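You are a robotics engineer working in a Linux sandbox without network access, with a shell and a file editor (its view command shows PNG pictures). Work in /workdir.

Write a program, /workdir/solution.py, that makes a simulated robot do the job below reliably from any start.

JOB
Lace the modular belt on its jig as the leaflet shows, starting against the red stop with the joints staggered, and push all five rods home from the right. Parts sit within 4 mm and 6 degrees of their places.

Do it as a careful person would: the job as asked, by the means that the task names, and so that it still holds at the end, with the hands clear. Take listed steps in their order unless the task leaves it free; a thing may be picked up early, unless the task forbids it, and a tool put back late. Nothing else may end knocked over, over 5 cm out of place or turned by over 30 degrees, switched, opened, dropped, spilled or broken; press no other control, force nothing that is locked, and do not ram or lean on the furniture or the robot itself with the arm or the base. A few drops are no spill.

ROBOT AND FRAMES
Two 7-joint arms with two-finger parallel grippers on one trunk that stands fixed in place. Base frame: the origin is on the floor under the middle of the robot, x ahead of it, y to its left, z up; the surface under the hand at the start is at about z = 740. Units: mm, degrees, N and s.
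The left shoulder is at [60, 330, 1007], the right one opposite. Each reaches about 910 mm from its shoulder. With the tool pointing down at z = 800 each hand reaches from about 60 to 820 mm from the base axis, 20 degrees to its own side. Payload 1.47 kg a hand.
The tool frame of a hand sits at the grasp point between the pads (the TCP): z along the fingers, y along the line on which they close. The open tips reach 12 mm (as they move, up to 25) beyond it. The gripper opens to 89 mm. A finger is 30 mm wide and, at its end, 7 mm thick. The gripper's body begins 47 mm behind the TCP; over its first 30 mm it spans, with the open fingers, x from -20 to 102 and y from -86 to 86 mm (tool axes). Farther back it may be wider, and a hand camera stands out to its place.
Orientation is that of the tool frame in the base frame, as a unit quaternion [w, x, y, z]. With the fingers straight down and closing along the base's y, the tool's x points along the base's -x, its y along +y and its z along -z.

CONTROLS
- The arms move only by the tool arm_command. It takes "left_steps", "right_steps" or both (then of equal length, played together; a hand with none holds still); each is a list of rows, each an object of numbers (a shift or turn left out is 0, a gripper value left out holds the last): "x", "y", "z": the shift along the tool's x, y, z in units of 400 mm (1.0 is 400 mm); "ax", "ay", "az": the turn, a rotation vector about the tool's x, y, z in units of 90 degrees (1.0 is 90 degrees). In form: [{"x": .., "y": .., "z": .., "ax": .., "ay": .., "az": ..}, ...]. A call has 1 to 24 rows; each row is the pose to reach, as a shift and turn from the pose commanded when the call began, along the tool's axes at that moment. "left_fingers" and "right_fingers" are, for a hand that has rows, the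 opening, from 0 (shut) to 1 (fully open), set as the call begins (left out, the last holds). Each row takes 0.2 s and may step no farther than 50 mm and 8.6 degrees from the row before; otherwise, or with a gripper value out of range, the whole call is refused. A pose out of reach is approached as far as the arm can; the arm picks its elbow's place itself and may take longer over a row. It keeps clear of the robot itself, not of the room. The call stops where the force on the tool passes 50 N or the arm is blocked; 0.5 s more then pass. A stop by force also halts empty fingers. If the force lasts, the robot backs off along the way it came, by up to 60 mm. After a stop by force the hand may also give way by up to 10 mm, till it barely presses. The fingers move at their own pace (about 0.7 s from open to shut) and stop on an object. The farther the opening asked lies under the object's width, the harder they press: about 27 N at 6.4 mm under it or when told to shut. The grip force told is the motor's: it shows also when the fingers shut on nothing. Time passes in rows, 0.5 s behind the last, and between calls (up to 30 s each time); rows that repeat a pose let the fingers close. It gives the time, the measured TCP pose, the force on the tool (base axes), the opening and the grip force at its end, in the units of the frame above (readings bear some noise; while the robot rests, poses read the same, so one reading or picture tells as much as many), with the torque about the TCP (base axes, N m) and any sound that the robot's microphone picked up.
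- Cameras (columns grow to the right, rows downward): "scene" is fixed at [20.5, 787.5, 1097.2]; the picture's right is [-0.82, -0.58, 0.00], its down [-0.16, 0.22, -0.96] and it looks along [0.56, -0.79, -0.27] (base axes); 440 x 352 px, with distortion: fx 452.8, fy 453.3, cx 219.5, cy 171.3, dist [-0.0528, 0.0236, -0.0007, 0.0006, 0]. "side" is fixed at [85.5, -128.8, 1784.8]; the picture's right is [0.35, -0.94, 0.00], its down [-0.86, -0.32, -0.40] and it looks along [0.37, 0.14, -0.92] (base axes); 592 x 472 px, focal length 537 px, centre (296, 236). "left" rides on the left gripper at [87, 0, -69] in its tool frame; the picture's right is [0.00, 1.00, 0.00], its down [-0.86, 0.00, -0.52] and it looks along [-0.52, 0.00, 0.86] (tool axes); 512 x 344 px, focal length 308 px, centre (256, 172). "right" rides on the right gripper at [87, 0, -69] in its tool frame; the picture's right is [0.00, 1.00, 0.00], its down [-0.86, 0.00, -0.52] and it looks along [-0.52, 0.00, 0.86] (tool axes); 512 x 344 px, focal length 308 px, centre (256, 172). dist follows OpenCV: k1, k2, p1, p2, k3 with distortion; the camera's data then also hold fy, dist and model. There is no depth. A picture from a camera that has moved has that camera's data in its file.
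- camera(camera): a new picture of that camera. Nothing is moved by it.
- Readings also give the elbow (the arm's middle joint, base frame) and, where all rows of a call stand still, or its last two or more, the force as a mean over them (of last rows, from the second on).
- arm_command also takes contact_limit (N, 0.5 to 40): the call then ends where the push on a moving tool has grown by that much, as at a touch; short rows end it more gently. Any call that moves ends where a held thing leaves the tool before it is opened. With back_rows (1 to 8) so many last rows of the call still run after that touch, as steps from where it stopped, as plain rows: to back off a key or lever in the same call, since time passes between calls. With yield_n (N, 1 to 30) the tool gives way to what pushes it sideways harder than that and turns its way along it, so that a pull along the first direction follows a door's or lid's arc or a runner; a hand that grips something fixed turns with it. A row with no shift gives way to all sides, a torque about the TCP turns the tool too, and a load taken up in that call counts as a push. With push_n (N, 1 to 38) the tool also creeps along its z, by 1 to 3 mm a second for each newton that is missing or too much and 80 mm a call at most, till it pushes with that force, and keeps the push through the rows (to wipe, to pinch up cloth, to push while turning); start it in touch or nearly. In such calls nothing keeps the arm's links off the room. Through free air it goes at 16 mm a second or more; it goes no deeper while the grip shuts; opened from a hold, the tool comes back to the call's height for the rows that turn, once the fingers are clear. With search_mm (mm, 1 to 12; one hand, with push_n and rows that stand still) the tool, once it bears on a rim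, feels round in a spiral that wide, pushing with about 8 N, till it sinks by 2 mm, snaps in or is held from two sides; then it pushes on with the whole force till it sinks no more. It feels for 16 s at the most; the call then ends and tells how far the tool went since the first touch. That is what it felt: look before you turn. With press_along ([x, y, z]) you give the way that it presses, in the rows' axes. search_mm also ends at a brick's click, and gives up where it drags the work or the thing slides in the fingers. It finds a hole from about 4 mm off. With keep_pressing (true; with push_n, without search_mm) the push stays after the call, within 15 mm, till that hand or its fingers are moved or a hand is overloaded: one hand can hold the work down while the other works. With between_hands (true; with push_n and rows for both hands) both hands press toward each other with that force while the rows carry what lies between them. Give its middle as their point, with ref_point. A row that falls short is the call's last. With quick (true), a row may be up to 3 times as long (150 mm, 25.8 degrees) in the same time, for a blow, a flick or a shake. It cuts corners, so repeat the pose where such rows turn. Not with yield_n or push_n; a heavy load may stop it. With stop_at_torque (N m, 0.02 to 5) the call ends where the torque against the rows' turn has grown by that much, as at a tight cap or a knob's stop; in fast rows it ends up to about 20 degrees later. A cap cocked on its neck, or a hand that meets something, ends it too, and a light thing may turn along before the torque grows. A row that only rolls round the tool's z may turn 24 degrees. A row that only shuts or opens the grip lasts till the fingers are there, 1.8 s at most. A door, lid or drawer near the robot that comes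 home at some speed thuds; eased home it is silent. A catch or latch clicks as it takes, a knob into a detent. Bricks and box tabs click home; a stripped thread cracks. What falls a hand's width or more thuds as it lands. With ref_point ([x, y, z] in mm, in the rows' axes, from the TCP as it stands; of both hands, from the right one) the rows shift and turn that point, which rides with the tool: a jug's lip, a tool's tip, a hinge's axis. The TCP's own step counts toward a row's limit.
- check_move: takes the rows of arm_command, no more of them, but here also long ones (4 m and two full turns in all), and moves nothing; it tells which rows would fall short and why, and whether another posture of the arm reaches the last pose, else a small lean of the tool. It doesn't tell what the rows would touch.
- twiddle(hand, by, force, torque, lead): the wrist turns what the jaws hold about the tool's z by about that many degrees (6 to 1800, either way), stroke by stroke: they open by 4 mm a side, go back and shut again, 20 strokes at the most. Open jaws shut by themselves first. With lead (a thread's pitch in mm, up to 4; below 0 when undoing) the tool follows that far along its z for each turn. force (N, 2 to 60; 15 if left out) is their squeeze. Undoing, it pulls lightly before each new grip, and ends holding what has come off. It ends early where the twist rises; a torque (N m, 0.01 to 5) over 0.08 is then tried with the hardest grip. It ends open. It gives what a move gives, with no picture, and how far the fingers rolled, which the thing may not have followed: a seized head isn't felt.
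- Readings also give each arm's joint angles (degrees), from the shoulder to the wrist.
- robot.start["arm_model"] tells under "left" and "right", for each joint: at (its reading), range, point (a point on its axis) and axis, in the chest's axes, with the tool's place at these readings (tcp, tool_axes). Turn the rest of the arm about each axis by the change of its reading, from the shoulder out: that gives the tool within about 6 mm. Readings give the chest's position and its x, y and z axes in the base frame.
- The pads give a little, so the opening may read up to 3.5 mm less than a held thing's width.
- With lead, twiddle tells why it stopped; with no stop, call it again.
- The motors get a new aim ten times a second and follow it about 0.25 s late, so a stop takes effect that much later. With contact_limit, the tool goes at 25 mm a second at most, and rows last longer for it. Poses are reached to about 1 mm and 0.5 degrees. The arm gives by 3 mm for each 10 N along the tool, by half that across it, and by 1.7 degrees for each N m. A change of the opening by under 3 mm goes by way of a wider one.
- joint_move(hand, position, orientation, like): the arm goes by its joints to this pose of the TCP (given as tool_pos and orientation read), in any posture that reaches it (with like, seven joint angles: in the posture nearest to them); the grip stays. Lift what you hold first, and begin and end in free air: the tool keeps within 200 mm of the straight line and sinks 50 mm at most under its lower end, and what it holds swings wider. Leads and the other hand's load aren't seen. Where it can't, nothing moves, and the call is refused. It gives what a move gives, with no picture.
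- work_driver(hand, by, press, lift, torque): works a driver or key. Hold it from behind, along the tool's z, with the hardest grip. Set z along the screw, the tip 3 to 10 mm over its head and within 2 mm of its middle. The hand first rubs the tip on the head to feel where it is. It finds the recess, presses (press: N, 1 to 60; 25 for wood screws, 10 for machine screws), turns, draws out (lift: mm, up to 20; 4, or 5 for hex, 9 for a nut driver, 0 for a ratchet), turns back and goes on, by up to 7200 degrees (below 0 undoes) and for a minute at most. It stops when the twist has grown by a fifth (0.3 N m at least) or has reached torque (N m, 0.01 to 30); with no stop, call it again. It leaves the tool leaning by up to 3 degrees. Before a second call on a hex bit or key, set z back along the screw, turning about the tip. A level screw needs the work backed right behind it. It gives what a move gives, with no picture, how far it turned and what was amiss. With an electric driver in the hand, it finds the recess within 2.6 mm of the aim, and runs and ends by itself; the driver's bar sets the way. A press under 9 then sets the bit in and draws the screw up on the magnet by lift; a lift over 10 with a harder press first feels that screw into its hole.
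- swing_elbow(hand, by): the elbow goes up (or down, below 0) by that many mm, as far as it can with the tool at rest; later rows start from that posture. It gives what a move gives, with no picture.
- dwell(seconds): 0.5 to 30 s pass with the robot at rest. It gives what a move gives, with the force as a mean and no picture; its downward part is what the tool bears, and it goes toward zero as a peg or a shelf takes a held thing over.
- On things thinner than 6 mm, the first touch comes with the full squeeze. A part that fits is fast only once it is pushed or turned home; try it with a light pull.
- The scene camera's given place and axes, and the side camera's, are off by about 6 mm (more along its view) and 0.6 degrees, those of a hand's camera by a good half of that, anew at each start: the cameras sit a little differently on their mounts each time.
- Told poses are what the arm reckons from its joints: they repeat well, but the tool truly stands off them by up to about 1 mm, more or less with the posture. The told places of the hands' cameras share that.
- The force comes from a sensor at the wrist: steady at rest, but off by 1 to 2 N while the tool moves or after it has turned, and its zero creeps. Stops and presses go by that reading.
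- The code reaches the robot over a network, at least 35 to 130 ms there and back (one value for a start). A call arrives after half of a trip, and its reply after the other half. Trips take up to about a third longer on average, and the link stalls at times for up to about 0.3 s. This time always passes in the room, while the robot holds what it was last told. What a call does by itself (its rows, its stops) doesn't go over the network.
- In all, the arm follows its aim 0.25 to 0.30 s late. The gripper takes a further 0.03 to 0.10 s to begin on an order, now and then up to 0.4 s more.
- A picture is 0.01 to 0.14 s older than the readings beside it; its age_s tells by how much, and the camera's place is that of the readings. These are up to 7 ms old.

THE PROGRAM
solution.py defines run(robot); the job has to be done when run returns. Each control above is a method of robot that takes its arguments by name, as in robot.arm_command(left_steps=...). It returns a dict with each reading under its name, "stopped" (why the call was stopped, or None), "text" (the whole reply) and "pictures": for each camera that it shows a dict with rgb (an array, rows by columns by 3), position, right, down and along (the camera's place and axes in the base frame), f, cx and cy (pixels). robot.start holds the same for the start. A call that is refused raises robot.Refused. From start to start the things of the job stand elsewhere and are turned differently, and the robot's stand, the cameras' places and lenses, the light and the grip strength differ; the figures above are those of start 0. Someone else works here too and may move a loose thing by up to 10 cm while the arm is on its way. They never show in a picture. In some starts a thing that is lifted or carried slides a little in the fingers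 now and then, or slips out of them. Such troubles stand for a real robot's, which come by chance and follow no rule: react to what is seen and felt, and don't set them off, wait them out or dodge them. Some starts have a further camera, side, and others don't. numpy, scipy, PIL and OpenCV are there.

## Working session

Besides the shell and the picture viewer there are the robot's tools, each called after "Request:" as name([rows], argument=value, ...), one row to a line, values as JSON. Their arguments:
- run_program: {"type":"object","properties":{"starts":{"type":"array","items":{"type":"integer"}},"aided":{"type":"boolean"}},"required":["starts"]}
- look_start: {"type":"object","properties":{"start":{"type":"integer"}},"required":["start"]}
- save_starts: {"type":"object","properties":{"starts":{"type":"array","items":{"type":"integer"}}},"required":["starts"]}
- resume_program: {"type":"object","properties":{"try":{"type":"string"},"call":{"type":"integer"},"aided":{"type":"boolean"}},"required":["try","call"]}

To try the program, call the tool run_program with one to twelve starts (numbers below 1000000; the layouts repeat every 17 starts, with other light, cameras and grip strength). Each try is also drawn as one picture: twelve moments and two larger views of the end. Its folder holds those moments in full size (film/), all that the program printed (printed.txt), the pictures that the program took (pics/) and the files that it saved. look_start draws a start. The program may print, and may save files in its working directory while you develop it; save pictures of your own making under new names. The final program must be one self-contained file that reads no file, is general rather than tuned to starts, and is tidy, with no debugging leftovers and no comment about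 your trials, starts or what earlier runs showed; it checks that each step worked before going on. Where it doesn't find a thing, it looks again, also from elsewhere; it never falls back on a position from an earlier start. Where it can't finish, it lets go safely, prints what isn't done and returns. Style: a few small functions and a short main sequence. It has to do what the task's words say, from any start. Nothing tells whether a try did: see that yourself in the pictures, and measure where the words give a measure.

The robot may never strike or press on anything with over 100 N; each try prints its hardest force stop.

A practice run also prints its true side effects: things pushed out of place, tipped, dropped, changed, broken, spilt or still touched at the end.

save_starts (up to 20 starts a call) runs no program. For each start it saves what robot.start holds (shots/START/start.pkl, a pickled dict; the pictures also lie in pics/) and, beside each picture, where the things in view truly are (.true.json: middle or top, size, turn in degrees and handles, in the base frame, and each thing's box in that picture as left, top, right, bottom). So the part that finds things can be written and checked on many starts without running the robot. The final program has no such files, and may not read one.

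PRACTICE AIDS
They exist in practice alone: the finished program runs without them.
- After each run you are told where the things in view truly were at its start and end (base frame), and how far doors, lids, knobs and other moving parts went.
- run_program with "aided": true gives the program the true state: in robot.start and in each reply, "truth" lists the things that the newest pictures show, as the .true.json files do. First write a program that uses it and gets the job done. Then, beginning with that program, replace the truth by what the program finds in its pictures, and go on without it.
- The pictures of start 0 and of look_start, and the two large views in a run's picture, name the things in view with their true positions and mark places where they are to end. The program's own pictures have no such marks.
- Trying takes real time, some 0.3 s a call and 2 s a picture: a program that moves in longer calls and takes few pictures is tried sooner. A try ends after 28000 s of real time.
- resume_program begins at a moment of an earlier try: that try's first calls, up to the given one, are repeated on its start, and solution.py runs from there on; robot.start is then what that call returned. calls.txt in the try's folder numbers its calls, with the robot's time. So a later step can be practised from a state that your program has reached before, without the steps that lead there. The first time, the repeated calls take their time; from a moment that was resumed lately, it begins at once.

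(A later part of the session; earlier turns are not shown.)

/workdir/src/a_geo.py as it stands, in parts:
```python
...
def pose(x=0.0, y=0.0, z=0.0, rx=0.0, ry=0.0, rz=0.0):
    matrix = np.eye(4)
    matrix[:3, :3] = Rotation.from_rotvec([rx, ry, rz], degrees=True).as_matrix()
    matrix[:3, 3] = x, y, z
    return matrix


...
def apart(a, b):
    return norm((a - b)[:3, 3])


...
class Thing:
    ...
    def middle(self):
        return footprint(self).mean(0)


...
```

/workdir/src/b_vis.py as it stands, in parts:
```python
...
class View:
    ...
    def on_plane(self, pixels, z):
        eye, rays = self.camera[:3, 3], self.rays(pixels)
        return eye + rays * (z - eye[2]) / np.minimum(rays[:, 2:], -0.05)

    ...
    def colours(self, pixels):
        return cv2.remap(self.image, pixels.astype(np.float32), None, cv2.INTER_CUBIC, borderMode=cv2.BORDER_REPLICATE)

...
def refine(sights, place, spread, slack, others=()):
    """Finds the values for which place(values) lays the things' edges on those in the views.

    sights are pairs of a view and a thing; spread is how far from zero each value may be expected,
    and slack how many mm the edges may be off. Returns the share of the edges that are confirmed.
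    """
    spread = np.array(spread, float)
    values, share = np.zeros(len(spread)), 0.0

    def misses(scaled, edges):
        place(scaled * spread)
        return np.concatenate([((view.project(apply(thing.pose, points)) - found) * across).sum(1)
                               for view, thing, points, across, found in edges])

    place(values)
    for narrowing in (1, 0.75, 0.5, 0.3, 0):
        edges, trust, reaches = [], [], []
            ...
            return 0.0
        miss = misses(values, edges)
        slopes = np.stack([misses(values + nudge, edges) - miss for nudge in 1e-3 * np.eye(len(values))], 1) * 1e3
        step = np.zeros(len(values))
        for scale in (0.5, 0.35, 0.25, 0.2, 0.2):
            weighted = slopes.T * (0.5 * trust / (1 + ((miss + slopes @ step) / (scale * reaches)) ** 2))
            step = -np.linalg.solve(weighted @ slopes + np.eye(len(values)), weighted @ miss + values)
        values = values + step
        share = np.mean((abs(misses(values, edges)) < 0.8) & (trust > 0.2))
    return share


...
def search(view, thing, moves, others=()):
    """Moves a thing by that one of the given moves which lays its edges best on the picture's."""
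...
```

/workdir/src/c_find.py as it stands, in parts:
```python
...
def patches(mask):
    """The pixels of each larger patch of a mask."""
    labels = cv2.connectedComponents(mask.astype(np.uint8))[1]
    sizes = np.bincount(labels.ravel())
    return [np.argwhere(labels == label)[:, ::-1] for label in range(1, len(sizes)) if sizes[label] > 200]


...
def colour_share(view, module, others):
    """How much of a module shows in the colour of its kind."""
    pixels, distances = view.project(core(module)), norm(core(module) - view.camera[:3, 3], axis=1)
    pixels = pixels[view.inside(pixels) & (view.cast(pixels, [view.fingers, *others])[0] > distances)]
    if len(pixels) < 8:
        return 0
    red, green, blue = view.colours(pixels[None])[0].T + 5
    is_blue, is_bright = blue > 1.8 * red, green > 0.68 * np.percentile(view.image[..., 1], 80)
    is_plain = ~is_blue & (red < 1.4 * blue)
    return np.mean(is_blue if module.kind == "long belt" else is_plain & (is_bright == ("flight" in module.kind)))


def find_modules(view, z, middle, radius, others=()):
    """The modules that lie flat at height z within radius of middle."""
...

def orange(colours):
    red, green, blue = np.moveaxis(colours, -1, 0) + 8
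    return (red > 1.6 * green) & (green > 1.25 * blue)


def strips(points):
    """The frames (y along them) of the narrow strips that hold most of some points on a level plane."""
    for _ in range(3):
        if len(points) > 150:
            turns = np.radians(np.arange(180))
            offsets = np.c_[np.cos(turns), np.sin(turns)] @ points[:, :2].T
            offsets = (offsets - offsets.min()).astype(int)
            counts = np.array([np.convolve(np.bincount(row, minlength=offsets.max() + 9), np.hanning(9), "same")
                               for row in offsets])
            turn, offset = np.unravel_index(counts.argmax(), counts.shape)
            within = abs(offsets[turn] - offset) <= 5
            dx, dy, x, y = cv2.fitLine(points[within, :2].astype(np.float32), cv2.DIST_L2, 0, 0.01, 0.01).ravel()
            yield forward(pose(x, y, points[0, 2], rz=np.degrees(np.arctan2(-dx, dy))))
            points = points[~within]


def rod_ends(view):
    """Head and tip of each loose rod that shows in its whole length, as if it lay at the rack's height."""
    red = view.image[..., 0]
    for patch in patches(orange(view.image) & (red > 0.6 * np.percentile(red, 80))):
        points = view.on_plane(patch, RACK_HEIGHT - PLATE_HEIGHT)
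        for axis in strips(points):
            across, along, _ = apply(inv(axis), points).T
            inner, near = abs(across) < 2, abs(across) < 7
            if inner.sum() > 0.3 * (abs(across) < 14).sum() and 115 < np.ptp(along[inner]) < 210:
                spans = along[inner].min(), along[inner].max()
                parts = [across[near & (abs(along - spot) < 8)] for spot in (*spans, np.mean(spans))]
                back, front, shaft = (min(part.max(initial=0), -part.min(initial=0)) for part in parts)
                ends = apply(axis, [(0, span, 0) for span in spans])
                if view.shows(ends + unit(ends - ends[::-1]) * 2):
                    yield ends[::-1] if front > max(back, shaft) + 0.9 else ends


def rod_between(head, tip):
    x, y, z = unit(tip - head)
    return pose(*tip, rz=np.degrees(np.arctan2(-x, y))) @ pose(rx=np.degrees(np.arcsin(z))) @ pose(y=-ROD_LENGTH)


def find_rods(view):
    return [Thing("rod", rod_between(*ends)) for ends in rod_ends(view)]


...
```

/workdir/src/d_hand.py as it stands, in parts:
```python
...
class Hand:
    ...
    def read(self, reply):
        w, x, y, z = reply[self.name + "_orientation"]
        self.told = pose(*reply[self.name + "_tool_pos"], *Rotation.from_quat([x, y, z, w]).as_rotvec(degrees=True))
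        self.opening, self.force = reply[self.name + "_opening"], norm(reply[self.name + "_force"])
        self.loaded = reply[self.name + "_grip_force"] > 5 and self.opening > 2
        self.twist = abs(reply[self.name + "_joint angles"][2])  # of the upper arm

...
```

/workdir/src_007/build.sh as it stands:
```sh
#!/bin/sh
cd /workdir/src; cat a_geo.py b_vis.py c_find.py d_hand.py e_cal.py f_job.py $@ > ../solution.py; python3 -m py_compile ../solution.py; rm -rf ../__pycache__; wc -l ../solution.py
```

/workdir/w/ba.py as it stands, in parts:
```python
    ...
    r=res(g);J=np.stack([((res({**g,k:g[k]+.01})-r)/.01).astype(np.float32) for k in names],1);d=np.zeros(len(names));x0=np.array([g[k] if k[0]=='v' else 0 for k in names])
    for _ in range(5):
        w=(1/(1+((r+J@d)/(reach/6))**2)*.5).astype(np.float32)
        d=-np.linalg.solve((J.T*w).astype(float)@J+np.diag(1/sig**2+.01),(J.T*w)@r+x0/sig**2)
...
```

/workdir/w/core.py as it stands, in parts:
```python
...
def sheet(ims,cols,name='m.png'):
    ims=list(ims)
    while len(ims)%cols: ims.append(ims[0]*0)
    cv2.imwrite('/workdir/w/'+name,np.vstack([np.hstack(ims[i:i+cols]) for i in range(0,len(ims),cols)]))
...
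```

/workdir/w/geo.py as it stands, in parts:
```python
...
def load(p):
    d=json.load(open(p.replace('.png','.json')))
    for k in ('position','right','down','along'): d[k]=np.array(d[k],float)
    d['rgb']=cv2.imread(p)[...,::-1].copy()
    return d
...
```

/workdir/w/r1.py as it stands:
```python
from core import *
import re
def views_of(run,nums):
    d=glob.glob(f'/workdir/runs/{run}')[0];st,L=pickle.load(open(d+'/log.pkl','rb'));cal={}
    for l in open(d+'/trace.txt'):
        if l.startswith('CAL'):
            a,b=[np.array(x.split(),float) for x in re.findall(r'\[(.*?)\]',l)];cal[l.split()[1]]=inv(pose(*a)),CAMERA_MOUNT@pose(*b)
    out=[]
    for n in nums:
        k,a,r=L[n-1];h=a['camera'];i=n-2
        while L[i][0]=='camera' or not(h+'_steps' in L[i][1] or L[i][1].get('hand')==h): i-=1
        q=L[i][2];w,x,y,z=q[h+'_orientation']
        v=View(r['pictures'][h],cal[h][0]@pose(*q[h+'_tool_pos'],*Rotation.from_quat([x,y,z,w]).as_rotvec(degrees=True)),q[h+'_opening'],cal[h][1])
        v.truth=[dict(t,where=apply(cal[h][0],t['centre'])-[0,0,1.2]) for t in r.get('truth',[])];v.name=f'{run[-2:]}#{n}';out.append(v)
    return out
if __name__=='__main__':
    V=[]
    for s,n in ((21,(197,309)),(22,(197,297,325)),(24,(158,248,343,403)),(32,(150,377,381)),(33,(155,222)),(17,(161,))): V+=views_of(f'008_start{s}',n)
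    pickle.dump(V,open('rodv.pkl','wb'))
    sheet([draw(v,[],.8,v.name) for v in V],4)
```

View /workdir/w/m.png

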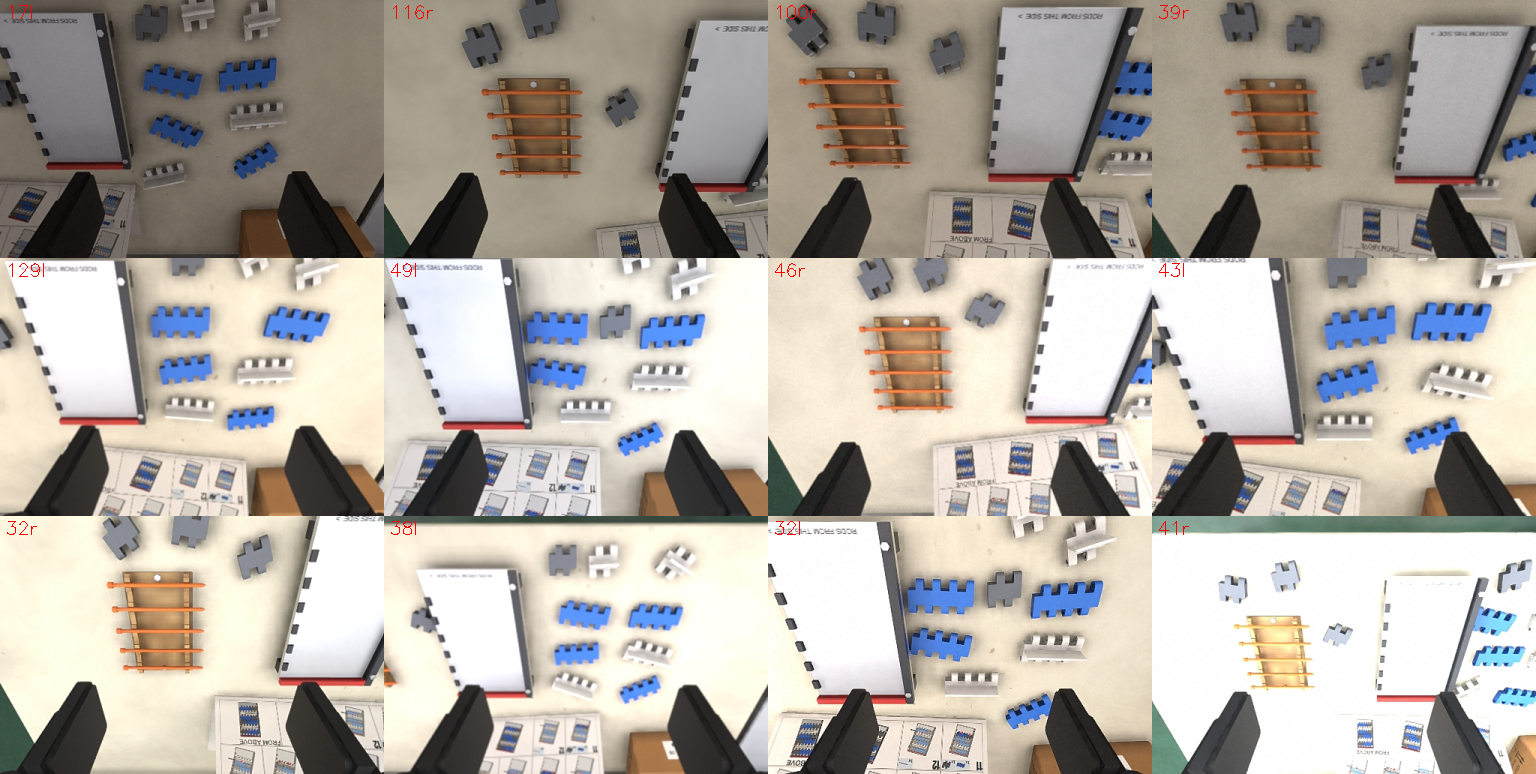

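```bash
cd /workdir/w && cat > e2.py <<'E'
from r1 import *
V=pickle.load(open('v.pkl','rb'))
v=V[0];ims=[]
def row(v,box):
    x0,y0,x1,y1=box;im=v.image[y0:y1,x0:x1];r,g,b=im.transpose(2,0,1)+8
    out=[im[...,::-1].astype(np.uint8)]
    for f,lo,hi in ((r/g,1.0,1.8),(g/b,1.0,2.4),(r/b,1,3.5)):
        out.append(cv2.applyColorMap((((f-lo)/(hi-lo)).clip(0,1)*255).astype(np.uint8),cv2.COLORMAP_TURBO))
    return [cv2.resize(o,(400,300),interpolation=cv2.INTER_NEAREST) for o in out]
ims+=row(v,(160,10,400,190))
print(v.image[90,268:286].round().astype(int).tolist(), v.image[300,60], v.image[200,20])
w=views_of('007_start3',[int(n) for n in re.findall(r'#(\d+) approach camera right',open('/workdir/runs/007_start3/trace.txt').read())][1:2])[0]
ims+=row(w,(160,10,400,190))
print(w.image[90,268:286].round().astype(int).tolist(), w.image[300,60], w.image[200,20])
sheet(ims,4)
E
python3 e2.py
```

```text
[[245, 199, 143], [246, 196, 141], [249, 190, 133], [245, 177, 112], [245, 175, 100], [252, 191, 108], [255, 203, 112], [254, 205, 109], [249, 191, 98], [241, 178, 98], [247, 189, 123], [246, 196, 137], [244, 197, 140], [242, 196, 139], [240, 193, 137], [240, 193, 137], [242, 194, 139], [243, 196, 141]] [101.2  140.94 123.44] [ 89.46 121.79 106.2 ]
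[[74, 55, 38], [73, 54, 37], [71, 53, 36], [70, 52, 35], [68, 50, 34], [68, 49, 32], [72, 46, 28], [94, 51, 27], [138, 71, 36], [170, 84, 40], [190, 94, 45], [202, 103, 53], [208, 107, 57], [211, 109, 57], [214, 111, 55], [214, 109, 51], [209, 105, 47], [203, 105, 49]] [198.36 189.27 174.5 ] [135.2  129.08 121.12]
```

View /workdir/w/m.png

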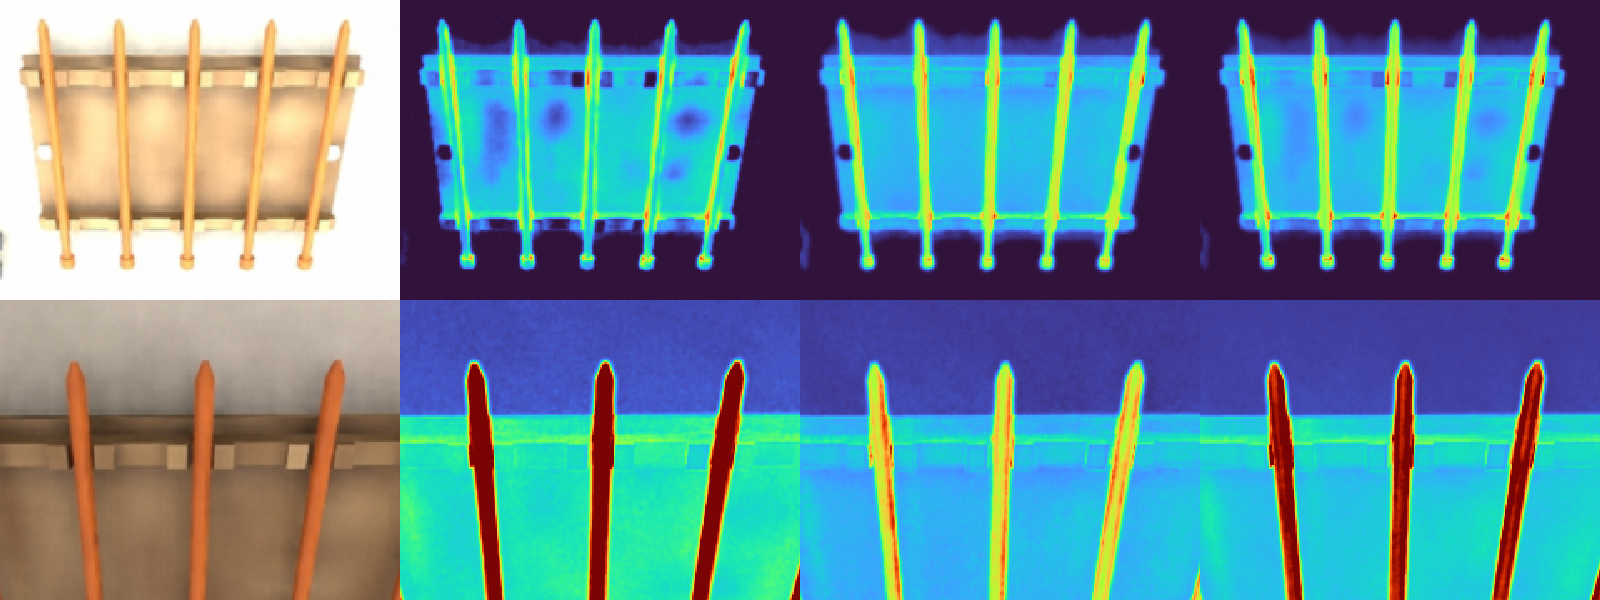

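```bash
cd /workdir/src && python3 - <<'E'
def cut(s,a,b,new):
    i=s.index(a);j=s.index(b,i) if b else len(s)
    return s[:i]+new+s[j:]
s=open('c_find.py').read()
s=cut(s,'def orange','def strips','''def orange(colours, depth=1.5):
    """Where the colours are a rod's; where their red is overexposed, they need a yellow of that depth."""
    red, green, blue = np.moveaxis(colours, -1, 0) + 8
    return (red > 1.6 * green) & (green > 1.25 * blue) | (red > 235) & (green > depth * blue)


''')
s=s.replace('    for _ in range(3):\n        if len(points) > 150:','    for _ in range(5):\n        if len(points) > 150:')
s=s.replace('''def rod_ends(view):
    """Head and tip of each loose rod that shows in its whole length, as if it lay at the rack's height."""
    red = view.image[..., 0]
    for patch in patches(orange(view.image) & (red > 0.6 * np.percentile(red, 80))):
''','''def rods_in(view, mask):
    """Head and tip of each rod that shows in its whole length in a mask, as if it lay at the rack's height."""
    for patch in patches(mask):
''')
s=s.replace('def rod_between','''def rod_ends(view):
    bright = view.image[..., 0] > 0.6 * np.percentile(view.image[..., 0], 80)
    return max((list(rods_in(view, orange(view.image, depth) & bright)) for depth in (1.6, 1.8, 1.45, 2)), key=len)


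def rod_between''')
s=s.replace('''    is_blue, is_bright = blue > 1.8 * red, green > 0.68 * np.percentile(view.image[..., 1], 80)
''','''    white = np.percentile(view.image[..., 1], 80) + 110 * np.mean(view.image[..., 1] > 250)
    is_blue, is_bright = blue > np.minimum(1.8 * red, red + 80), green > 0.68 * white
''')
open('c_find.py','w').write(s)
E
cd ../w && cat > e3.py <<'E'
from r1 import *
from multiprocessing import Pool
import collections,sys
def one(a):
    run,g=a;T=open(f'/workdir/runs/{run}/trace.txt').read();R=collections.defaultdict(list)
    def gain(v):
        if g!=1: v.image=(v.image*g*200/np.percentile(v.image[...,1],80)).clip(0,255)
        return v
    for m in re.finditer(r'#(\d+) approach camera \w+\n(?:    .*\n)*APPROACH \w+ (\w+ \w+|rod) \[(.*?)\]',T):
        v=gain(views_of(run,[int(m.group(1))])[0]);p=pose(*np.array(m.group(3).split(),float));k=m.group(2)
        F=find_rods(v) if k=='rod' else find_modules(v,-30,p[:3,3],130,[Thing('jig',pose())])
        F=[t for t in F if t.kind==k and apart(t.pose,p)<6]
        R[k].append(round(F[0].match if k!='rod' else 1,2) if F else 0)
    n=int(re.search(r'#(\d+) approach camera',T).group(1));v=gain(views_of(run,[n])[0])
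    F=find_modules(v,-30,v.on_plane(v.centre[None],-30)[0],280,[Thing('jig',pose())])
    ok=sum(any(t['name'].startswith(f.kind) and norm(t['where'][:2]-f.middle[:2])<8 for t in v.truth) for f in F)
    return f'{run[-3:]} g{g} lookout {ok}/{len(F)} '+' '.join(f"{''.join(w[0] for w in k.split())} {' '.join(map(str,x))}" for k,x in sorted(R.items()))
for r in Pool(2).imap(one,[(f'007_start{s}',g) for g in eval(sys.argv[1]) for s in (3,5,8,10)]): print(r)
E
OMP_NUM_THREADS=1 python3 e3.py 1,0.5,1.45,1.9
```

```text
rt3 g1 lookout 8/8 lb 0.99 0.99 1.0 0.97 lf 0.93 0.94 r 1 1 1 1 1 sb 1.0 1.0 0.99 0.99 sf 0.92 0.91
rt5 g1 lookout 6/6 lb 0.99 1.0 0.99 0.99 lf 0.94 0.92 r 1 1 1 1 1 sb 1.0 1.0 0.98 0.97 sf 0.91 0.92
rt8 g1 lookout 8/8 lb 0.98 0.99 0.99 0.98 0.99 lf 0.92 0.93 r 1 1 1 1 1 sb 1.0 1.0 0.98 1.0 sf 0.89 0.94
t10 g1 lookout 8/8 lb 0.98 0.97 0.97 0.97 lf 0.91 0.9 r 1 1 1 1 1 sb 0.98 0.98 0.99 0.98 sf 0.81 0.91
rt3 g0.5 lookout 8/8 lb 0.99 0.99 1.0 0.97 lf 0.92 0.9 r 1 1 1 1 1 sb 0.99 1.0 0.99 0.98 sf 0.9 0.85
rt5 g0.5 lookout 6/6 lb 0.99 1.0 0.99 0.99 lf 0.91 0.92 r 1 1 1 1 1 sb 1.0 0.99 0.97 0.97 sf 0.87 0.9
rt8 g0.5 lookout 8/8 lb 0.98 0.99 0.99 0.98 0.99 lf 0.9 0.9 r 1 1 1 1 1 sb 1.0 0.99 0.99 0.99 sf 0.86 0.91
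t10 g0.5 lookout 8/8 lb 0.98 0.95 0.97 0.97 lf 0.88 0.87 r 1 1 1 1 1 sb 0.97 0.97 0.99 0.98 sf 0.77 0.88
rt3 g1.45 lookout 7/8 lb 0.99 0.99 0.99 0.97 lf 0.82 0.83 r 1 1 1 1 1 sb 1.0 1.0 0.98 0.99 sf 0.79 0.8
rt5 g1.45 lookout 6/6 lb 0.99 1.0 0.99 0.98 lf 0.94 0.91 r 1 1 1 1 1 sb 0.99 1.0 0.98 0.97 sf 0.92 0.91
rt8 g1.45 lookout 5/6 lb 0.98 0.99 0.99 0.99 0.99 lf 0.87 0 r 1 1 1 1 1 sb 1.0 0.99 0.98 1.0 sf 0.81 0.91
t10 g1.45 lookout 5/5 lb 0.96 0.96 0.96 0.97 lf 0.69 0.76 r 1 1 1 1 1 sb 0.98 0.97 1.0 0.98 sf 0.7 0.78
rt3 g1.9 lookout 5/5 lb 0.91 0.87 0.85 0.89 lf 0 0 r 1 1 1 1 1 sb 0 1.0 0.99 0.99 sf 0 0
rt5 g1.9 lookout 4/4 lb 0.96 0.99 0.98 0.92 lf 0 0 r 1 1 1 1 1 sb 0 0.99 0 0 sf 0 0
rt8 g1.9 lookout 5/5 lb 0.97 0.92 0.95 0.93 0.93 lf 0 0 r 1 1 1 1 1 sb 0 1.0 0 0.99 sf 0 0
t10 g1.9 lookout 2/2 lb 0 0.7 0.71 0 lf 0 0 r 1 1 1 1 1 sb 0 0.98 0.98 0.97 sf 0 0
```

```bash
cd /workdir/src && python3 - <<'E'
s=open('b_vis.py').read()
s=s.replace('''        share = np.mean((abs(misses(values, edges)) < 0.8) & (trust > 0.2))
    return share
''','''        confirmed = (abs(misses(values, edges)) < 0.8) & (trust > 0.2)
    glare = np.concatenate([view.colours(found[None])[0].min(1) > 248 for view, *_, found in edges])
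    return np.average(confirmed, weights=np.where(glare & ~confirmed, 0.2, 1))
''').replace('    values, share = np.zeros(len(spread)), 0.0\n','    values = np.zeros(len(spread))\n')
open('b_vis.py','w').write(s)
E
cd ../w; OMP_NUM_THREADS=1 python3 e3.py 1.3,1.45,1.6; grep -A2 "approach camera right" ../runs/011_start41/trace.txt | grep found | head -3 | cut -c1-200; grep -E "^(APPROACH|TIP|CARRY|SEEK)|tumbled|fit_module" ../runs/011_start42/trace.txt | tail -32 | head -20 | cut -c1-150; grep -A22 "#588 " ../runs/011_start42/trace.txt | cut -c1-170
```

```text
rt3 g1.3 lookout 8/8 lb 0.99 0.99 1.0 0.97 lf 0.92 0.92 r 1 1 1 1 1 sb 1.0 1.0 0.99 0.99 sf 0.89 0.9
rt5 g1.3 lookout 6/6 lb 0.99 1.0 0.99 0.99 lf 0.95 0.93 r 1 1 1 1 1 sb 1.0 1.0 0.99 0.97 sf 0.92 0.92
rt8 g1.3 lookout 7/7 lb 0.98 0.99 0.99 0.98 0.99 lf 0.94 0 r 1 1 1 1 1 sb 1.0 1.0 0.99 1.0 sf 0.9 0.94
t10 g1.3 lookout 8/8 lb 0.99 0.97 0.97 0.97 lf 0.9 0.91 r 1 1 1 1 1 sb 0.98 0.98 0.99 0.98 sf 0.82 0.91
rt3 g1.45 lookout 8/8 lb 0.99 0.99 0.99 0.97 lf 0.84 0.86 r 1 1 1 1 1 sb 1.0 1.0 0.98 0.99 sf 0.79 0.84
rt5 g1.45 lookout 6/6 lb 0.99 1.0 0.99 0.98 lf 0.95 0.93 r 1 1 1 1 1 sb 0.99 1.0 0.98 0.97 sf 0.92 0.91
rt8 g1.45 lookout 8/8 lb 0.98 0.99 0.99 0.99 0.99 lf 0.92 0 r 1 1 1 1 1 sb 1.0 0.99 0.98 1.0 sf 0.84 0.93
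t10 g1.45 lookout 7/7 lb 0.96 0.96 0.96 0.97 lf 0.72 0.8 r 1 1 1 1 1 sb 0.98 0.97 1.0 0.98 sf 0.73 0.8
rt3 g1.6 lookout 7/7 lb 0.99 0.95 0.94 0.97 lf 0 0.73 r 1 1 1 1 1 sb 1.0 1.0 0.98 0.99 sf 0 0
rt5 g1.6 lookout 6/6 lb 0.99 0.99 0.99 0.98 lf 0.94 0.84 r 1 1 1 1 1 sb 0.99 0.99 0.97 0.97 sf 0.86 0.9
rt8 g1.6 lookout 7/8 lb 0.98 0.98 0.99 0.98 0.98 lf 0.78 0.77 r 1 1 1 1 1 sb 1.0 0.99 0.99 0.99 sf 0 0.81
t10 g1.6 lookout 5/5 lb 0.86 0.89 0.87 0.91 lf 0 0 r 1 1 1 1 1 sb 0.98 0.97 0.99 0.98 sf 0 0
    found ['short flight [-147. -172.  -30.] 0.80']
    found []
    found []
SEEK_FALLEN None short belt [-245.26 -110.38   -6.29  -58.67  -83.72   84.18] m0.99
CARRY False short belt [-245.26 -110.38   -6.29  -58.67  -83.72   84.18] m0.99
    tumbled []
    tumbled []
    tumbled []
    tumbled []
    tumbled []
    tumbled []
    tumbled ['short belt [-245.95 -112.42   -7.77   77.7   -54.21  -54.18] m0.90']
    tumbled ['short belt [-245.62 -110.68   -6.46  -58.44  -83.68   84.11] m0.93']
APPROACH right short belt [-245.62 -110.68   -6.46  -58.44  -83.68   84.11] m0.93
    fit_module True short belt [-245.7  -110.7    -6.97  -58.61  -83.78   84.08] m0.92
CARRY True short belt [-233.88  -30.33   46.42   44.94   -0.02    0.  ] m0.92
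TIP_ONTO_PLATE None short belt [-233.6  -35.     0.     0.     0.     0. ] m0.92
    tumbled []
    tumbled []
    tumbled []
    tumbled []
    tumbled []
    tumbled []
  #588 approach camera right
    found []
    tumbled ['short belt [-245.62 -110.68   -6.46  -58.44  -83.68   84.11] m0.93']
APPROACH right short belt [-245.62 -110.68   -6.46  -58.44  -83.68   84.11] m0.93
  #589 tip_onto_plate 951.6 r [374.9, -84.6, 876.8] F [0.4, 0.1, -0.4] o 88.7
  #590 tip_onto_plate camera right
    fit_module True short belt [-245.7  -110.7    -6.97  -58.61  -83.78   84.08] m0.92
  #591 tip_onto_plate 957.2 r [385.7, -132.5, 877.4] F [-0.7, -0.1, 0.3] o 57.6
  #592 tip_onto_plate 960.4 r [385.2, -132.8, 819.6] F [0.1, 0.2, -0.4] o 57.6
  #593 take 962.7 r [384.9, -133.1, 794.4] F [0.1, -0.1, 0.6] o 57.6
  #594 take 964.4 r [384.9, -133.0, 794.7] F [-0.2, -0.2, 0.6] o 52.1
  #595 carry 966.0 r [384.9, -133.3, 870.4] F [-0.1, -0.1, 0.4] o 52.1
  #596 carry 971.5 r [398.3, -65.2, 870.2] F [0.8, -0.1, -0.4] o 52.1
  #597 carry 974.9 r [403.6, -32.1, 843.6] F [0.5, -0.1, -0.3] o 52.1
CARRY True short belt [-233.88  -30.33   46.42   44.94   -0.02    0.  ] m0.92
  #598 tip_onto_plate 977.1 r [403.6, -32.0, 813.7] F [-0.1, 0.2, 0.0] o 52.1 stopped in row 8 (right hand): the force on the tool changed by as much as was asked; the co
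  #599 tip_onto_plate 978.7 r [403.4, -32.0, 813.7] F [0.1, 0.1, 0.0] o 56.8
  #600 tip_onto_plate 980.7 r [403.1, -13.9, 832.4] F [0.0, 0.2, 0.0] o 56.8
TIP_ONTO_PLATE None short belt [-233.6  -35.     0.     0.     0.     0. ] m0.92
  #601 park 981.5 r [403.2, -14.0, 832.3] F [0.0, 0.3, 0.1] o 56.8
  #602 approach 982.4 l [397.9, 310.4, 931.4] F [-0.6, 0.1, 0.0] o 88.7
  #603 approach camera left
    found []
```

```bash
cd /workdir/src; wc -l *.py; cat build.sh; cat a_geo.py b_vis.py
```

```text
  202 a_geo.py
  181 b_vis.py
  217 c_find.py
  112 d_hand.py
   50 dev.py
   42 drop.py
   93 e_cal.py
  402 f_job.py
   28 tumble.py
 1327 total
#!/bin/sh
cd /workdir/src; cat a_geo.py b_vis.py c_find.py d_hand.py e_cal.py f_job.py $@ > ../solution.py; python3 -m py_compile ../solution.py; rm -rf ../__pycache__; wc -l ../solution.py
"""Laces a modular belt on its jig, row by row and rod by rod, in the order of the leaflet.

All things are found by fitting the edges of their known shapes to the hand cameras' pictures.
Poses are 4 x 4 matrices in the jig's frame; lengths are in mm, angles in degrees, forces in N.
"""
import copy
import functools
import itertools

import cv2
import numpy as np
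from numpy.linalg import inv, norm
from scipy.fft import fft2, ifft2
from scipy.signal import fftconvolve
from scipy.spatial.transform import Rotation

# The leaflet's rows from the red stop on, each as (left module, right module).
ROWS = [("long belt", "short belt"), ("short flight", "long flight"), ("long belt", "short belt"),
        ("short belt", "long belt"), ("long flight", "short flight"), ("short belt", "long belt")]

TABLE_Z = 740.0
PITCH, KNUCKLE_PITCH, KNUCKLE_WIDTH = 38.0, 24.0, 11.2
THICKNESS, HALF_BODY, HALF_DEPTH, FLIGHT_TOP = 14.0, 11.4, 26.0, 39.0
ROD_LENGTH, ROD_HEAD, ROD_RADIUS, RACK_HEIGHT = 143.0, 7.1, 3.0, 17.0
PLATE_HEIGHT, PLATE_LENGTH, HALF_LANE, TOOTH_DEPTH, FIRST_TOOTH = 30.0, 272.0, 73.3, 8.8, 27.2


# ---------------------------------------------------------------- poses and shapes

def pose(x=0.0, y=0.0, z=0.0, rx=0.0, ry=0.0, rz=0.0):
    matrix = np.eye(4)
    matrix[:3, :3] = Rotation.from_rotvec([rx, ry, rz], degrees=True).as_matrix()
    matrix[:3, 3] = x, y, z
    return matrix


def coordinates(matrix):
    """The inverse of pose(): shift and rotation vector."""
    return np.r_[matrix[:3, 3], Rotation.from_matrix(matrix[:3, :3]).as_rotvec(degrees=True)]


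def apply(matrix, points):
    return np.asarray(points, float) @ matrix[:3, :3].T + matrix[:3, 3]


def heading(matrix):
    """The turn about the vertical, taken from the y axis: 0 where that points to the robot's left."""
    return np.degrees(np.arctan2(-matrix[0, 1], matrix[1, 1]))


def level(matrix):
    return pose(*matrix[:3, 3], rz=heading(matrix))


def forward(matrix):
    """The pose, or the one half a turn from it, whichever heads less than 90 degrees off."""
    return matrix @ pose(rz=180 * (abs(heading(matrix)) > 90))


def at_height(matrix, z):
    return pose(z=z - matrix[2, 3]) @ matrix


def apart(a, b):
    return norm((a - b)[:3, 3])


def unit(vectors):
    return vectors / np.maximum(norm(vectors, axis=-1, keepdims=True), 1e-9)


def prism(outline, ys):
    """A convex solid along y, as its two end faces; the outline is in x and z."""
    return np.array([[(x, y, z) for x, z in outline] for y in ys], float)


def box(xs, ys, zs):
    return prism([(xs[0], zs[0]), (xs[1], zs[0]), (xs[1], zs[1]), (xs[0], zs[1])], ys)


def arc(x, z, radius, start, end, count):
    return [(x + radius * np.cos(a), z + radius * np.sin(a)) for a in np.radians(np.linspace(start, end, count))]


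def cone(ys, radii):
    return np.concatenate([prism(arc(0, 0, r, 0, 345, 24), [y]) for y, r in zip(ys, radii)])


def face_planes(solid):
    """Outward normals and offsets of a solid's sides, then of its two ends."""
    first, second = solid
    normals = unit(np.vstack([np.cross(np.roll(first, -1, 0) - first, second - first), [[0, 1, 0]] * 2]))
    points = np.vstack([first, first[0], second[0]])
    normals *= np.sign(((points - solid.mean((0, 1))) * normals).sum(1))[:, None]
    return normals, (normals * points).sum(1)


class Shape:
    """A union of convex solids, with points along their edges and the faces that meet there."""

    def __init__(self, solids, spacing=1.5):
        self.solids = solids
        self.planes = [face_planes(solid) for solid in solids]
        samples = []
        for (first, second), (normals, _) in zip(solids, self.planes):
            for i in range(len(first)):
                for a, b, other in ((first[i - 1], first[i], -2), (second[i - 1], second[i], -1),
                                    (first[i], second[i], i)):
                    count = max(1, int(norm(b - a) / spacing))
                    samples += [(a + (b - a) * (k + 0.5) / count, unit(b - a), normals[:-2][i - 1], normals[other])
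                                for k in range(count)]
        self.points, self.tangents, self.normals_a, self.normals_b = np.array(samples).transpose(1, 0, 2)


def half_length(kind):
    return (2 if "long" in kind else 1) * KNUCKLE_PITCH - 0.4


def knuckle_places(kind):
    """Where along a module its front knuckles are; the rear ones are at the opposite places."""
    return np.arange(KNUCKLE_WIDTH / 2 - half_length(kind), half_length(kind), KNUCKLE_PITCH)


def module_shape(kind):
    """Origin in the middle of the underside, y along the hinges."""
    half, radius = half_length(kind), THICKNESS / 2
    outline = [(HALF_BODY, 0)] + arc(PITCH / 2, radius, radius, -90, 90, 11) + [(HALF_BODY, THICKNESS)]
    solids = [box((-HALF_BODY, HALF_BODY), (-half, half), (0, THICKNESS))]
    for y in knuckle_places(kind):
        knuckle = prism(outline, (y - KNUCKLE_WIDTH / 2, y + KNUCKLE_WIDTH / 2))
        solids += [knuckle, knuckle * [-1, -1, 1]]
    if "flight" in kind:
        solids.append(box((-1.9, 1.9), (1 - half, half - 1), (THICKNESS, FLIGHT_TOP - 0.3)))
    return Shape(solids)


def rod_shape():
    """Origin under the head, y toward the tip."""
    return Shape([cone((-ROD_HEAD, 0), (5, 5)), cone((0, ROD_LENGTH - 5), (ROD_RADIUS, ROD_RADIUS)),
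                  cone((ROD_LENGTH - 5, ROD_LENGTH), (ROD_RADIUS, 0.9))], 1.0)


def jig_shape():
    """Origin on the plate at the red stop, in the middle of the lane; the rows follow along -x."""
    right, left = -HALF_LANE - TOOTH_DEPTH, HALF_LANE + 12
    teeth = [box((-x - 8, -x + 8), (right, -HALF_LANE), (0, 5.1)) for x in FIRST_TOOTH + PITCH * np.arange(len(ROWS))]
    return Shape([box((-PLATE_LENGTH, 10.3), (right + 0.3, left), (-9.5, 0)),
                  box((0, 10.3), (right, HALF_LANE), (0, 11.8)),
                  box((-PLATE_LENGTH, 10.3), (HALF_LANE, left), (0, 11.9))] + teeth, 2.0)


def tip_reach(opening):
    """How far the finger tips reach beyond the TCP."""
    return np.sqrt(55.0 ** 2 - (opening / 2 - 8.9) ** 2) - 29.4


def finger_shape(opening):
    """Plates, pads, backs and links of both fingers in the tool's frame."""
    def slab(half, short, ys):
        end = tip_reach(opening) - short
        corners = arc(half - 4, end - 4, 4, 0, 90, 5) + arc(4 - half, end - 4, 4, 90, 180, 5)
        return prism([(half, end - 45)] + corners + [(-half, end - 45)], opening / 2 + np.array(ys))

    solids = [slab(16.1, 0, (2.2, 7)), slab(14.9, 1.2, (0.2, 2.2)), slab(8, 9.2, (7, 14)), slab(16, 38, (0, 26))]
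    return Shape(solids + [solid * [1, -1, 1] for solid in solids], 1.0)


SHAPES = {kind: module_shape(kind) for row in ROWS for kind in row}
SHAPES.update(rod=rod_shape(), jig=jig_shape())


class Thing:
    def __init__(self, kind, where, shape=None):
        self.kind, self.pose, self.shape = kind, where, shape or SHAPES[kind]
        self.match = 0.0  # the share of its edges that the pictures confirmed
        self.place = None  # the pose in which it is to end

    @property
    def points(self):
        return apply(self.pose, self.shape.points)

    @property
    def middle(self):
        return footprint(self).mean(0)


def footprint(thing, margin=0.0):
    """The corners of a box around a thing, at its mean height."""
    low, high = thing.shape.points.min(0) - margin, thing.shape.points.max(0) + margin
    corners = (low[0], low[1]), (high[0], low[1]), (high[0], high[1]), (low[0], high[1])
    return apply(thing.pose, [(x, y, (low[2] + high[2]) / 2) for x, y in corners])


def overlap(a, b, margin=-10):
    outlines = [footprint(thing, 0 if thing.kind == "rod" else margin)[:, :2].astype(np.float32) for thing in (a, b)]
    return cv2.intersectConvexConvex(*outlines)[0] > 0


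def clearance(points, things):
    """About how far the points keep from the things."""
    return min((apply(inv(thing.pose), points) @ normals.T - offsets).max(1).min()
               for thing in things for normals, offsets in thing.shape.planes)


# ---------------------------------------------------------------- fitting shapes to pictures

CAMERA_MOUNT = pose(87, 0, -68.6, ry=-31.14) @ pose(rz=90)


class View:
    """A picture with the poses of its camera and of the fingers that show in it."""

    def __init__(self, picture, tool, opening, mount):
        self.fingers = Thing("fingers", tool, finger_shape(opening))
        self.mount = mount
        self.focal, self.centre = picture["f"], np.array([picture["cx"], picture["cy"]]) - 0.5
        self.image = cv2.GaussianBlur(np.asarray(picture["rgb"], np.float32), (0, 0), 0.7)

    @property
    def camera(self):
        return self.fingers.pose @ self.mount

    def project(self, points):
        local = apply(inv(self.camera), points)
        return self.centre + self.focal * local[..., :2] / np.maximum(local[..., 2:], 1)

    def rays(self, pixels):
        return unit(np.c_[(pixels - self.centre) / self.focal, np.ones(len(pixels))] @ self.camera[:3, :3].T)

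    def on_plane(self, pixels, z):
        eye, rays = self.camera[:3, 3], self.rays(pixels)
        return eye + rays * (z - eye[2]) / np.minimum(rays[:, 2:], -0.05)

    def facing(self, frame):
        """The frame, tipped so that its z axis lies along the line of sight."""
        axis = np.cross((0, 0, 1), -unit(apply(inv(frame), self.camera[:3, 3])))
        return frame @ pose(0, 0, 0, *unit(axis) * np.degrees(np.arcsin(norm(axis))))

    def inside(self, pixels):
        return ((pixels > 4) & (pixels < np.array(self.image.shape[1::-1]) - 5)).all(-1)

    def shows(self, points):
        """Whether all the points are in the picture and not behind the fingers."""
        pixels = self.project(points)
        return self.inside(pixels).all() and self.cast(pixels, [self.fingers])[0].min() > 1e3

    def colours(self, pixels):
        return cv2.remap(self.image, pixels.astype(np.float32), None, cv2.INTER_CUBIC, borderMode=cv2.BORDER_REPLICATE)

    def cast(self, pixels, things):
        """Distance and surface normal of what each pixel's ray meets first."""
        rays, depth, normal = self.rays(pixels), np.full(len(pixels), 1e4), np.zeros((len(pixels), 3))
        for thing in things:
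            eye, local = apply(inv(thing.pose), self.camera[:3, 3]), rays @ thing.pose[:3, :3]
            for solid, (normals, offsets) in zip(thing.shape.solids, thing.shape.planes):
                corners = solid.reshape(-1, 3)
                middle = corners.mean(0)
                aside = norm(middle - eye) ** 2 - (local @ (middle - eye)) ** 2
                near = np.flatnonzero(aside < ((corners - middle) ** 2).sum(1).max())
                slope = local[near] @ normals.T + 1e-12
                steps = (offsets - normals @ eye) / slope
                entries = np.where(slope < 0, steps, -np.inf)
                entry = entries.max(1)
                hit = (entry > 0) & (entry < np.minimum(np.where(slope > 0, steps, np.inf).min(1), depth[near]))
                depth[near[hit]] = entry[hit]
                normal[near[hit]] = normals[entries.argmax(1)[hit]] @ thing.pose[:3, :3].T
        return depth, normal


def visible_edges(view, thing, others=()):
    """Those edge points of a thing that should show, and the direction across each in the picture."""
    shape = thing.shape
    to_eye = apply(inv(thing.pose), view.camera[:3, 3]) - shape.points
    facing_a, facing_b = (unit(to_eye) * shape.normals_a).sum(1), (unit(to_eye) * shape.normals_b).sum(1)
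    crease = (np.minimum(facing_a, facing_b) > 0.08) & ((shape.normals_a * shape.normals_b).sum(1) < 0.5)
    pixels = view.project(apply(thing.pose, shape.points))
    chosen = ((facing_a * facing_b < 0) | crease) & view.inside(pixels)
    points, pixels, distance = shape.points[chosen], pixels[chosen], norm(to_eye[chosen], axis=1)
    along = view.project(apply(thing.pose, points + 0.1 * shape.tangents[chosen])) - pixels
    across = unit(along[:, ::-1] * [1, -1])
    scene = {thing, view.fingers, *others}
    depth, normal = view.cast(np.vstack([pixels, pixels + across, pixels - across]), scene)
    depth, normal = depth.reshape(3, -1), normal.reshape(3, -1, 3)
    smooth = ((normal[1] * normal[2]).sum(1) > 0.9) & (abs(depth[1] - depth[2]) < 4)
    shown = (depth[0] > distance - 0.5) & (depth.min(0) > distance - 8) & ~smooth
    if thing.kind == "fingers":
        shown &= (depth.max(0) > 1e3) & (points[:, 2] > shape.points[:, 2].max() - 25)
    return points[shown], across[shown]


def find_edges(view, pixels, across, reach):
    """The clearest step in colour within reach of each pixel, and how far to trust it."""
    steps = np.arange(-reach - 1, reach + 1.1, 0.5)
    profile = view.colours(pixels[:, None] + across[:, None] * steps[:, None])
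    slope = norm(profile[:, 2:] - profile[:, :-2], axis=2)
    before, here, after, steps = slope[:, :-2], slope[:, 1:-1], slope[:, 2:], steps[2:-2]
    merit = (here > before) * (here >= after) * here * np.exp(-0.5 * (steps / (0.6 * reach)) ** 2)
    best = np.arange(len(pixels)), merit.argmax(1)
    fine = (after - before)[best] / np.maximum((2 * here - before - after)[best], 1e-6)
    found = pixels + across * (steps[best[1]] + 0.25 * np.clip(fine, -1, 1))[:, None]
    return found, np.clip((here[best] - 2.5) / 6, 0, 1) * (merit[best] > 0)


def refine(sights, place, spread, slack, others=()):
    """Finds the values for which place(values) lays the things' edges on those in the views.

    sights are pairs of a view and a thing; spread is how far from zero each value may be expected,
    and slack how many mm the edges may be off. Returns the share of the edges that are confirmed.
    """
    spread = np.array(spread, float)
    values = np.zeros(len(spread))

    def misses(scaled, edges):
        place(scaled * spread)
        return np.concatenate([((view.project(apply(thing.pose, points)) - found) * across).sum(1)
                               for view, thing, points, across, found in edges])

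    place(values)
    for narrowing in (1, 0.75, 0.5, 0.3, 0):
        edges, trust, reaches = [], [], []
        for view, thing in sights:
            points, across = visible_edges(view, thing, others)
            if len(points) >= 20:
                places = apply(thing.pose, points)
                reach = max(2, round(narrowing * slack * view.focal / norm(places - view.camera[:3, 3], axis=1).mean()))
                found, clarity = find_edges(view, view.project(places), across, reach)
                edges.append((view, thing, points, across, found))
                trust, reaches = np.r_[trust, clarity], np.r_[reaches, [reach] * len(points)]
        if not edges:
            return 0.0
        miss = misses(values, edges)
        slopes = np.stack([misses(values + nudge, edges) - miss for nudge in 1e-3 * np.eye(len(values))], 1) * 1e3
        step = np.zeros(len(values))
        for scale in (0.5, 0.35, 0.25, 0.2, 0.2):
            weighted = slopes.T * (0.5 * trust / (1 + ((miss + slopes @ step) / (scale * reaches)) ** 2))
            step = -np.linalg.solve(weighted @ slopes + np.eye(len(values)), weighted @ miss + values)
        values = values + step
        confirmed = (abs(misses(values, edges)) < 0.8) & (trust > 0.2)
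    glare = np.concatenate([view.colours(found[None])[0].min(1) > 248 for view, *_, found in edges])
    return np.average(confirmed, weights=np.where(glare & ~confirmed, 0.2, 1))


def fit(views, thing, spread, slack, others=()):
    """Moves a thing to where the views show it; spread is for its shifts and turns in its own axes."""
    start = thing.pose

    def place(values):
        thing.pose = start @ pose(*values)

    thing.match = refine([(view, thing) for view in views], place, spread, slack, others)
    return thing.match


def track(view, thing, spread, slack, others=(), least=0.55):
    """Like fit(), but leaves the thing where it was unless the view confirms it; returns whether it did."""
    before = thing.pose
    if fit([view], thing, spread, slack, others) < least:
        thing.pose = before
    return thing.match >= least


def search(view, thing, moves, others=()):
    """Moves a thing by that one of the given moves which lays its edges best on the picture's."""
    points, across = visible_edges(view, thing, others)
    if len(points) < 20:
        return
    field, wanted = edge_field(view.image, 1.5), (across @ [1, -1j]) ** 2

    def score(move):
        pixels = view.project(apply(thing.pose @ move, points))
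        inside = view.inside(pixels)
        column, row = np.rint(pixels[inside]).astype(int).T
        return (field[row, column] * wanted[inside]).real.sum()

    thing.pose = thing.pose @ max(moves, key=score)


def edge_field(image, blur):
    """Edge directions as complex numbers of twice their angle, near 1 in size on clear edges."""
    gradient = (cv2.Sobel(image, cv2.CV_32F, 1, 0) + 1j * cv2.Sobel(image, cv2.CV_32F, 0, 1)) / 8
    energy = (abs(gradient) ** 2).sum(2)
    field = (gradient ** 2).sum(2) / (energy + 0.5 * cv2.GaussianBlur(energy, (0, 0), 3) + 30)
    return cv2.GaussianBlur(field.real, (0, 0), blur) + 1j * cv2.GaussianBlur(field.imag, (0, 0), blur)
```

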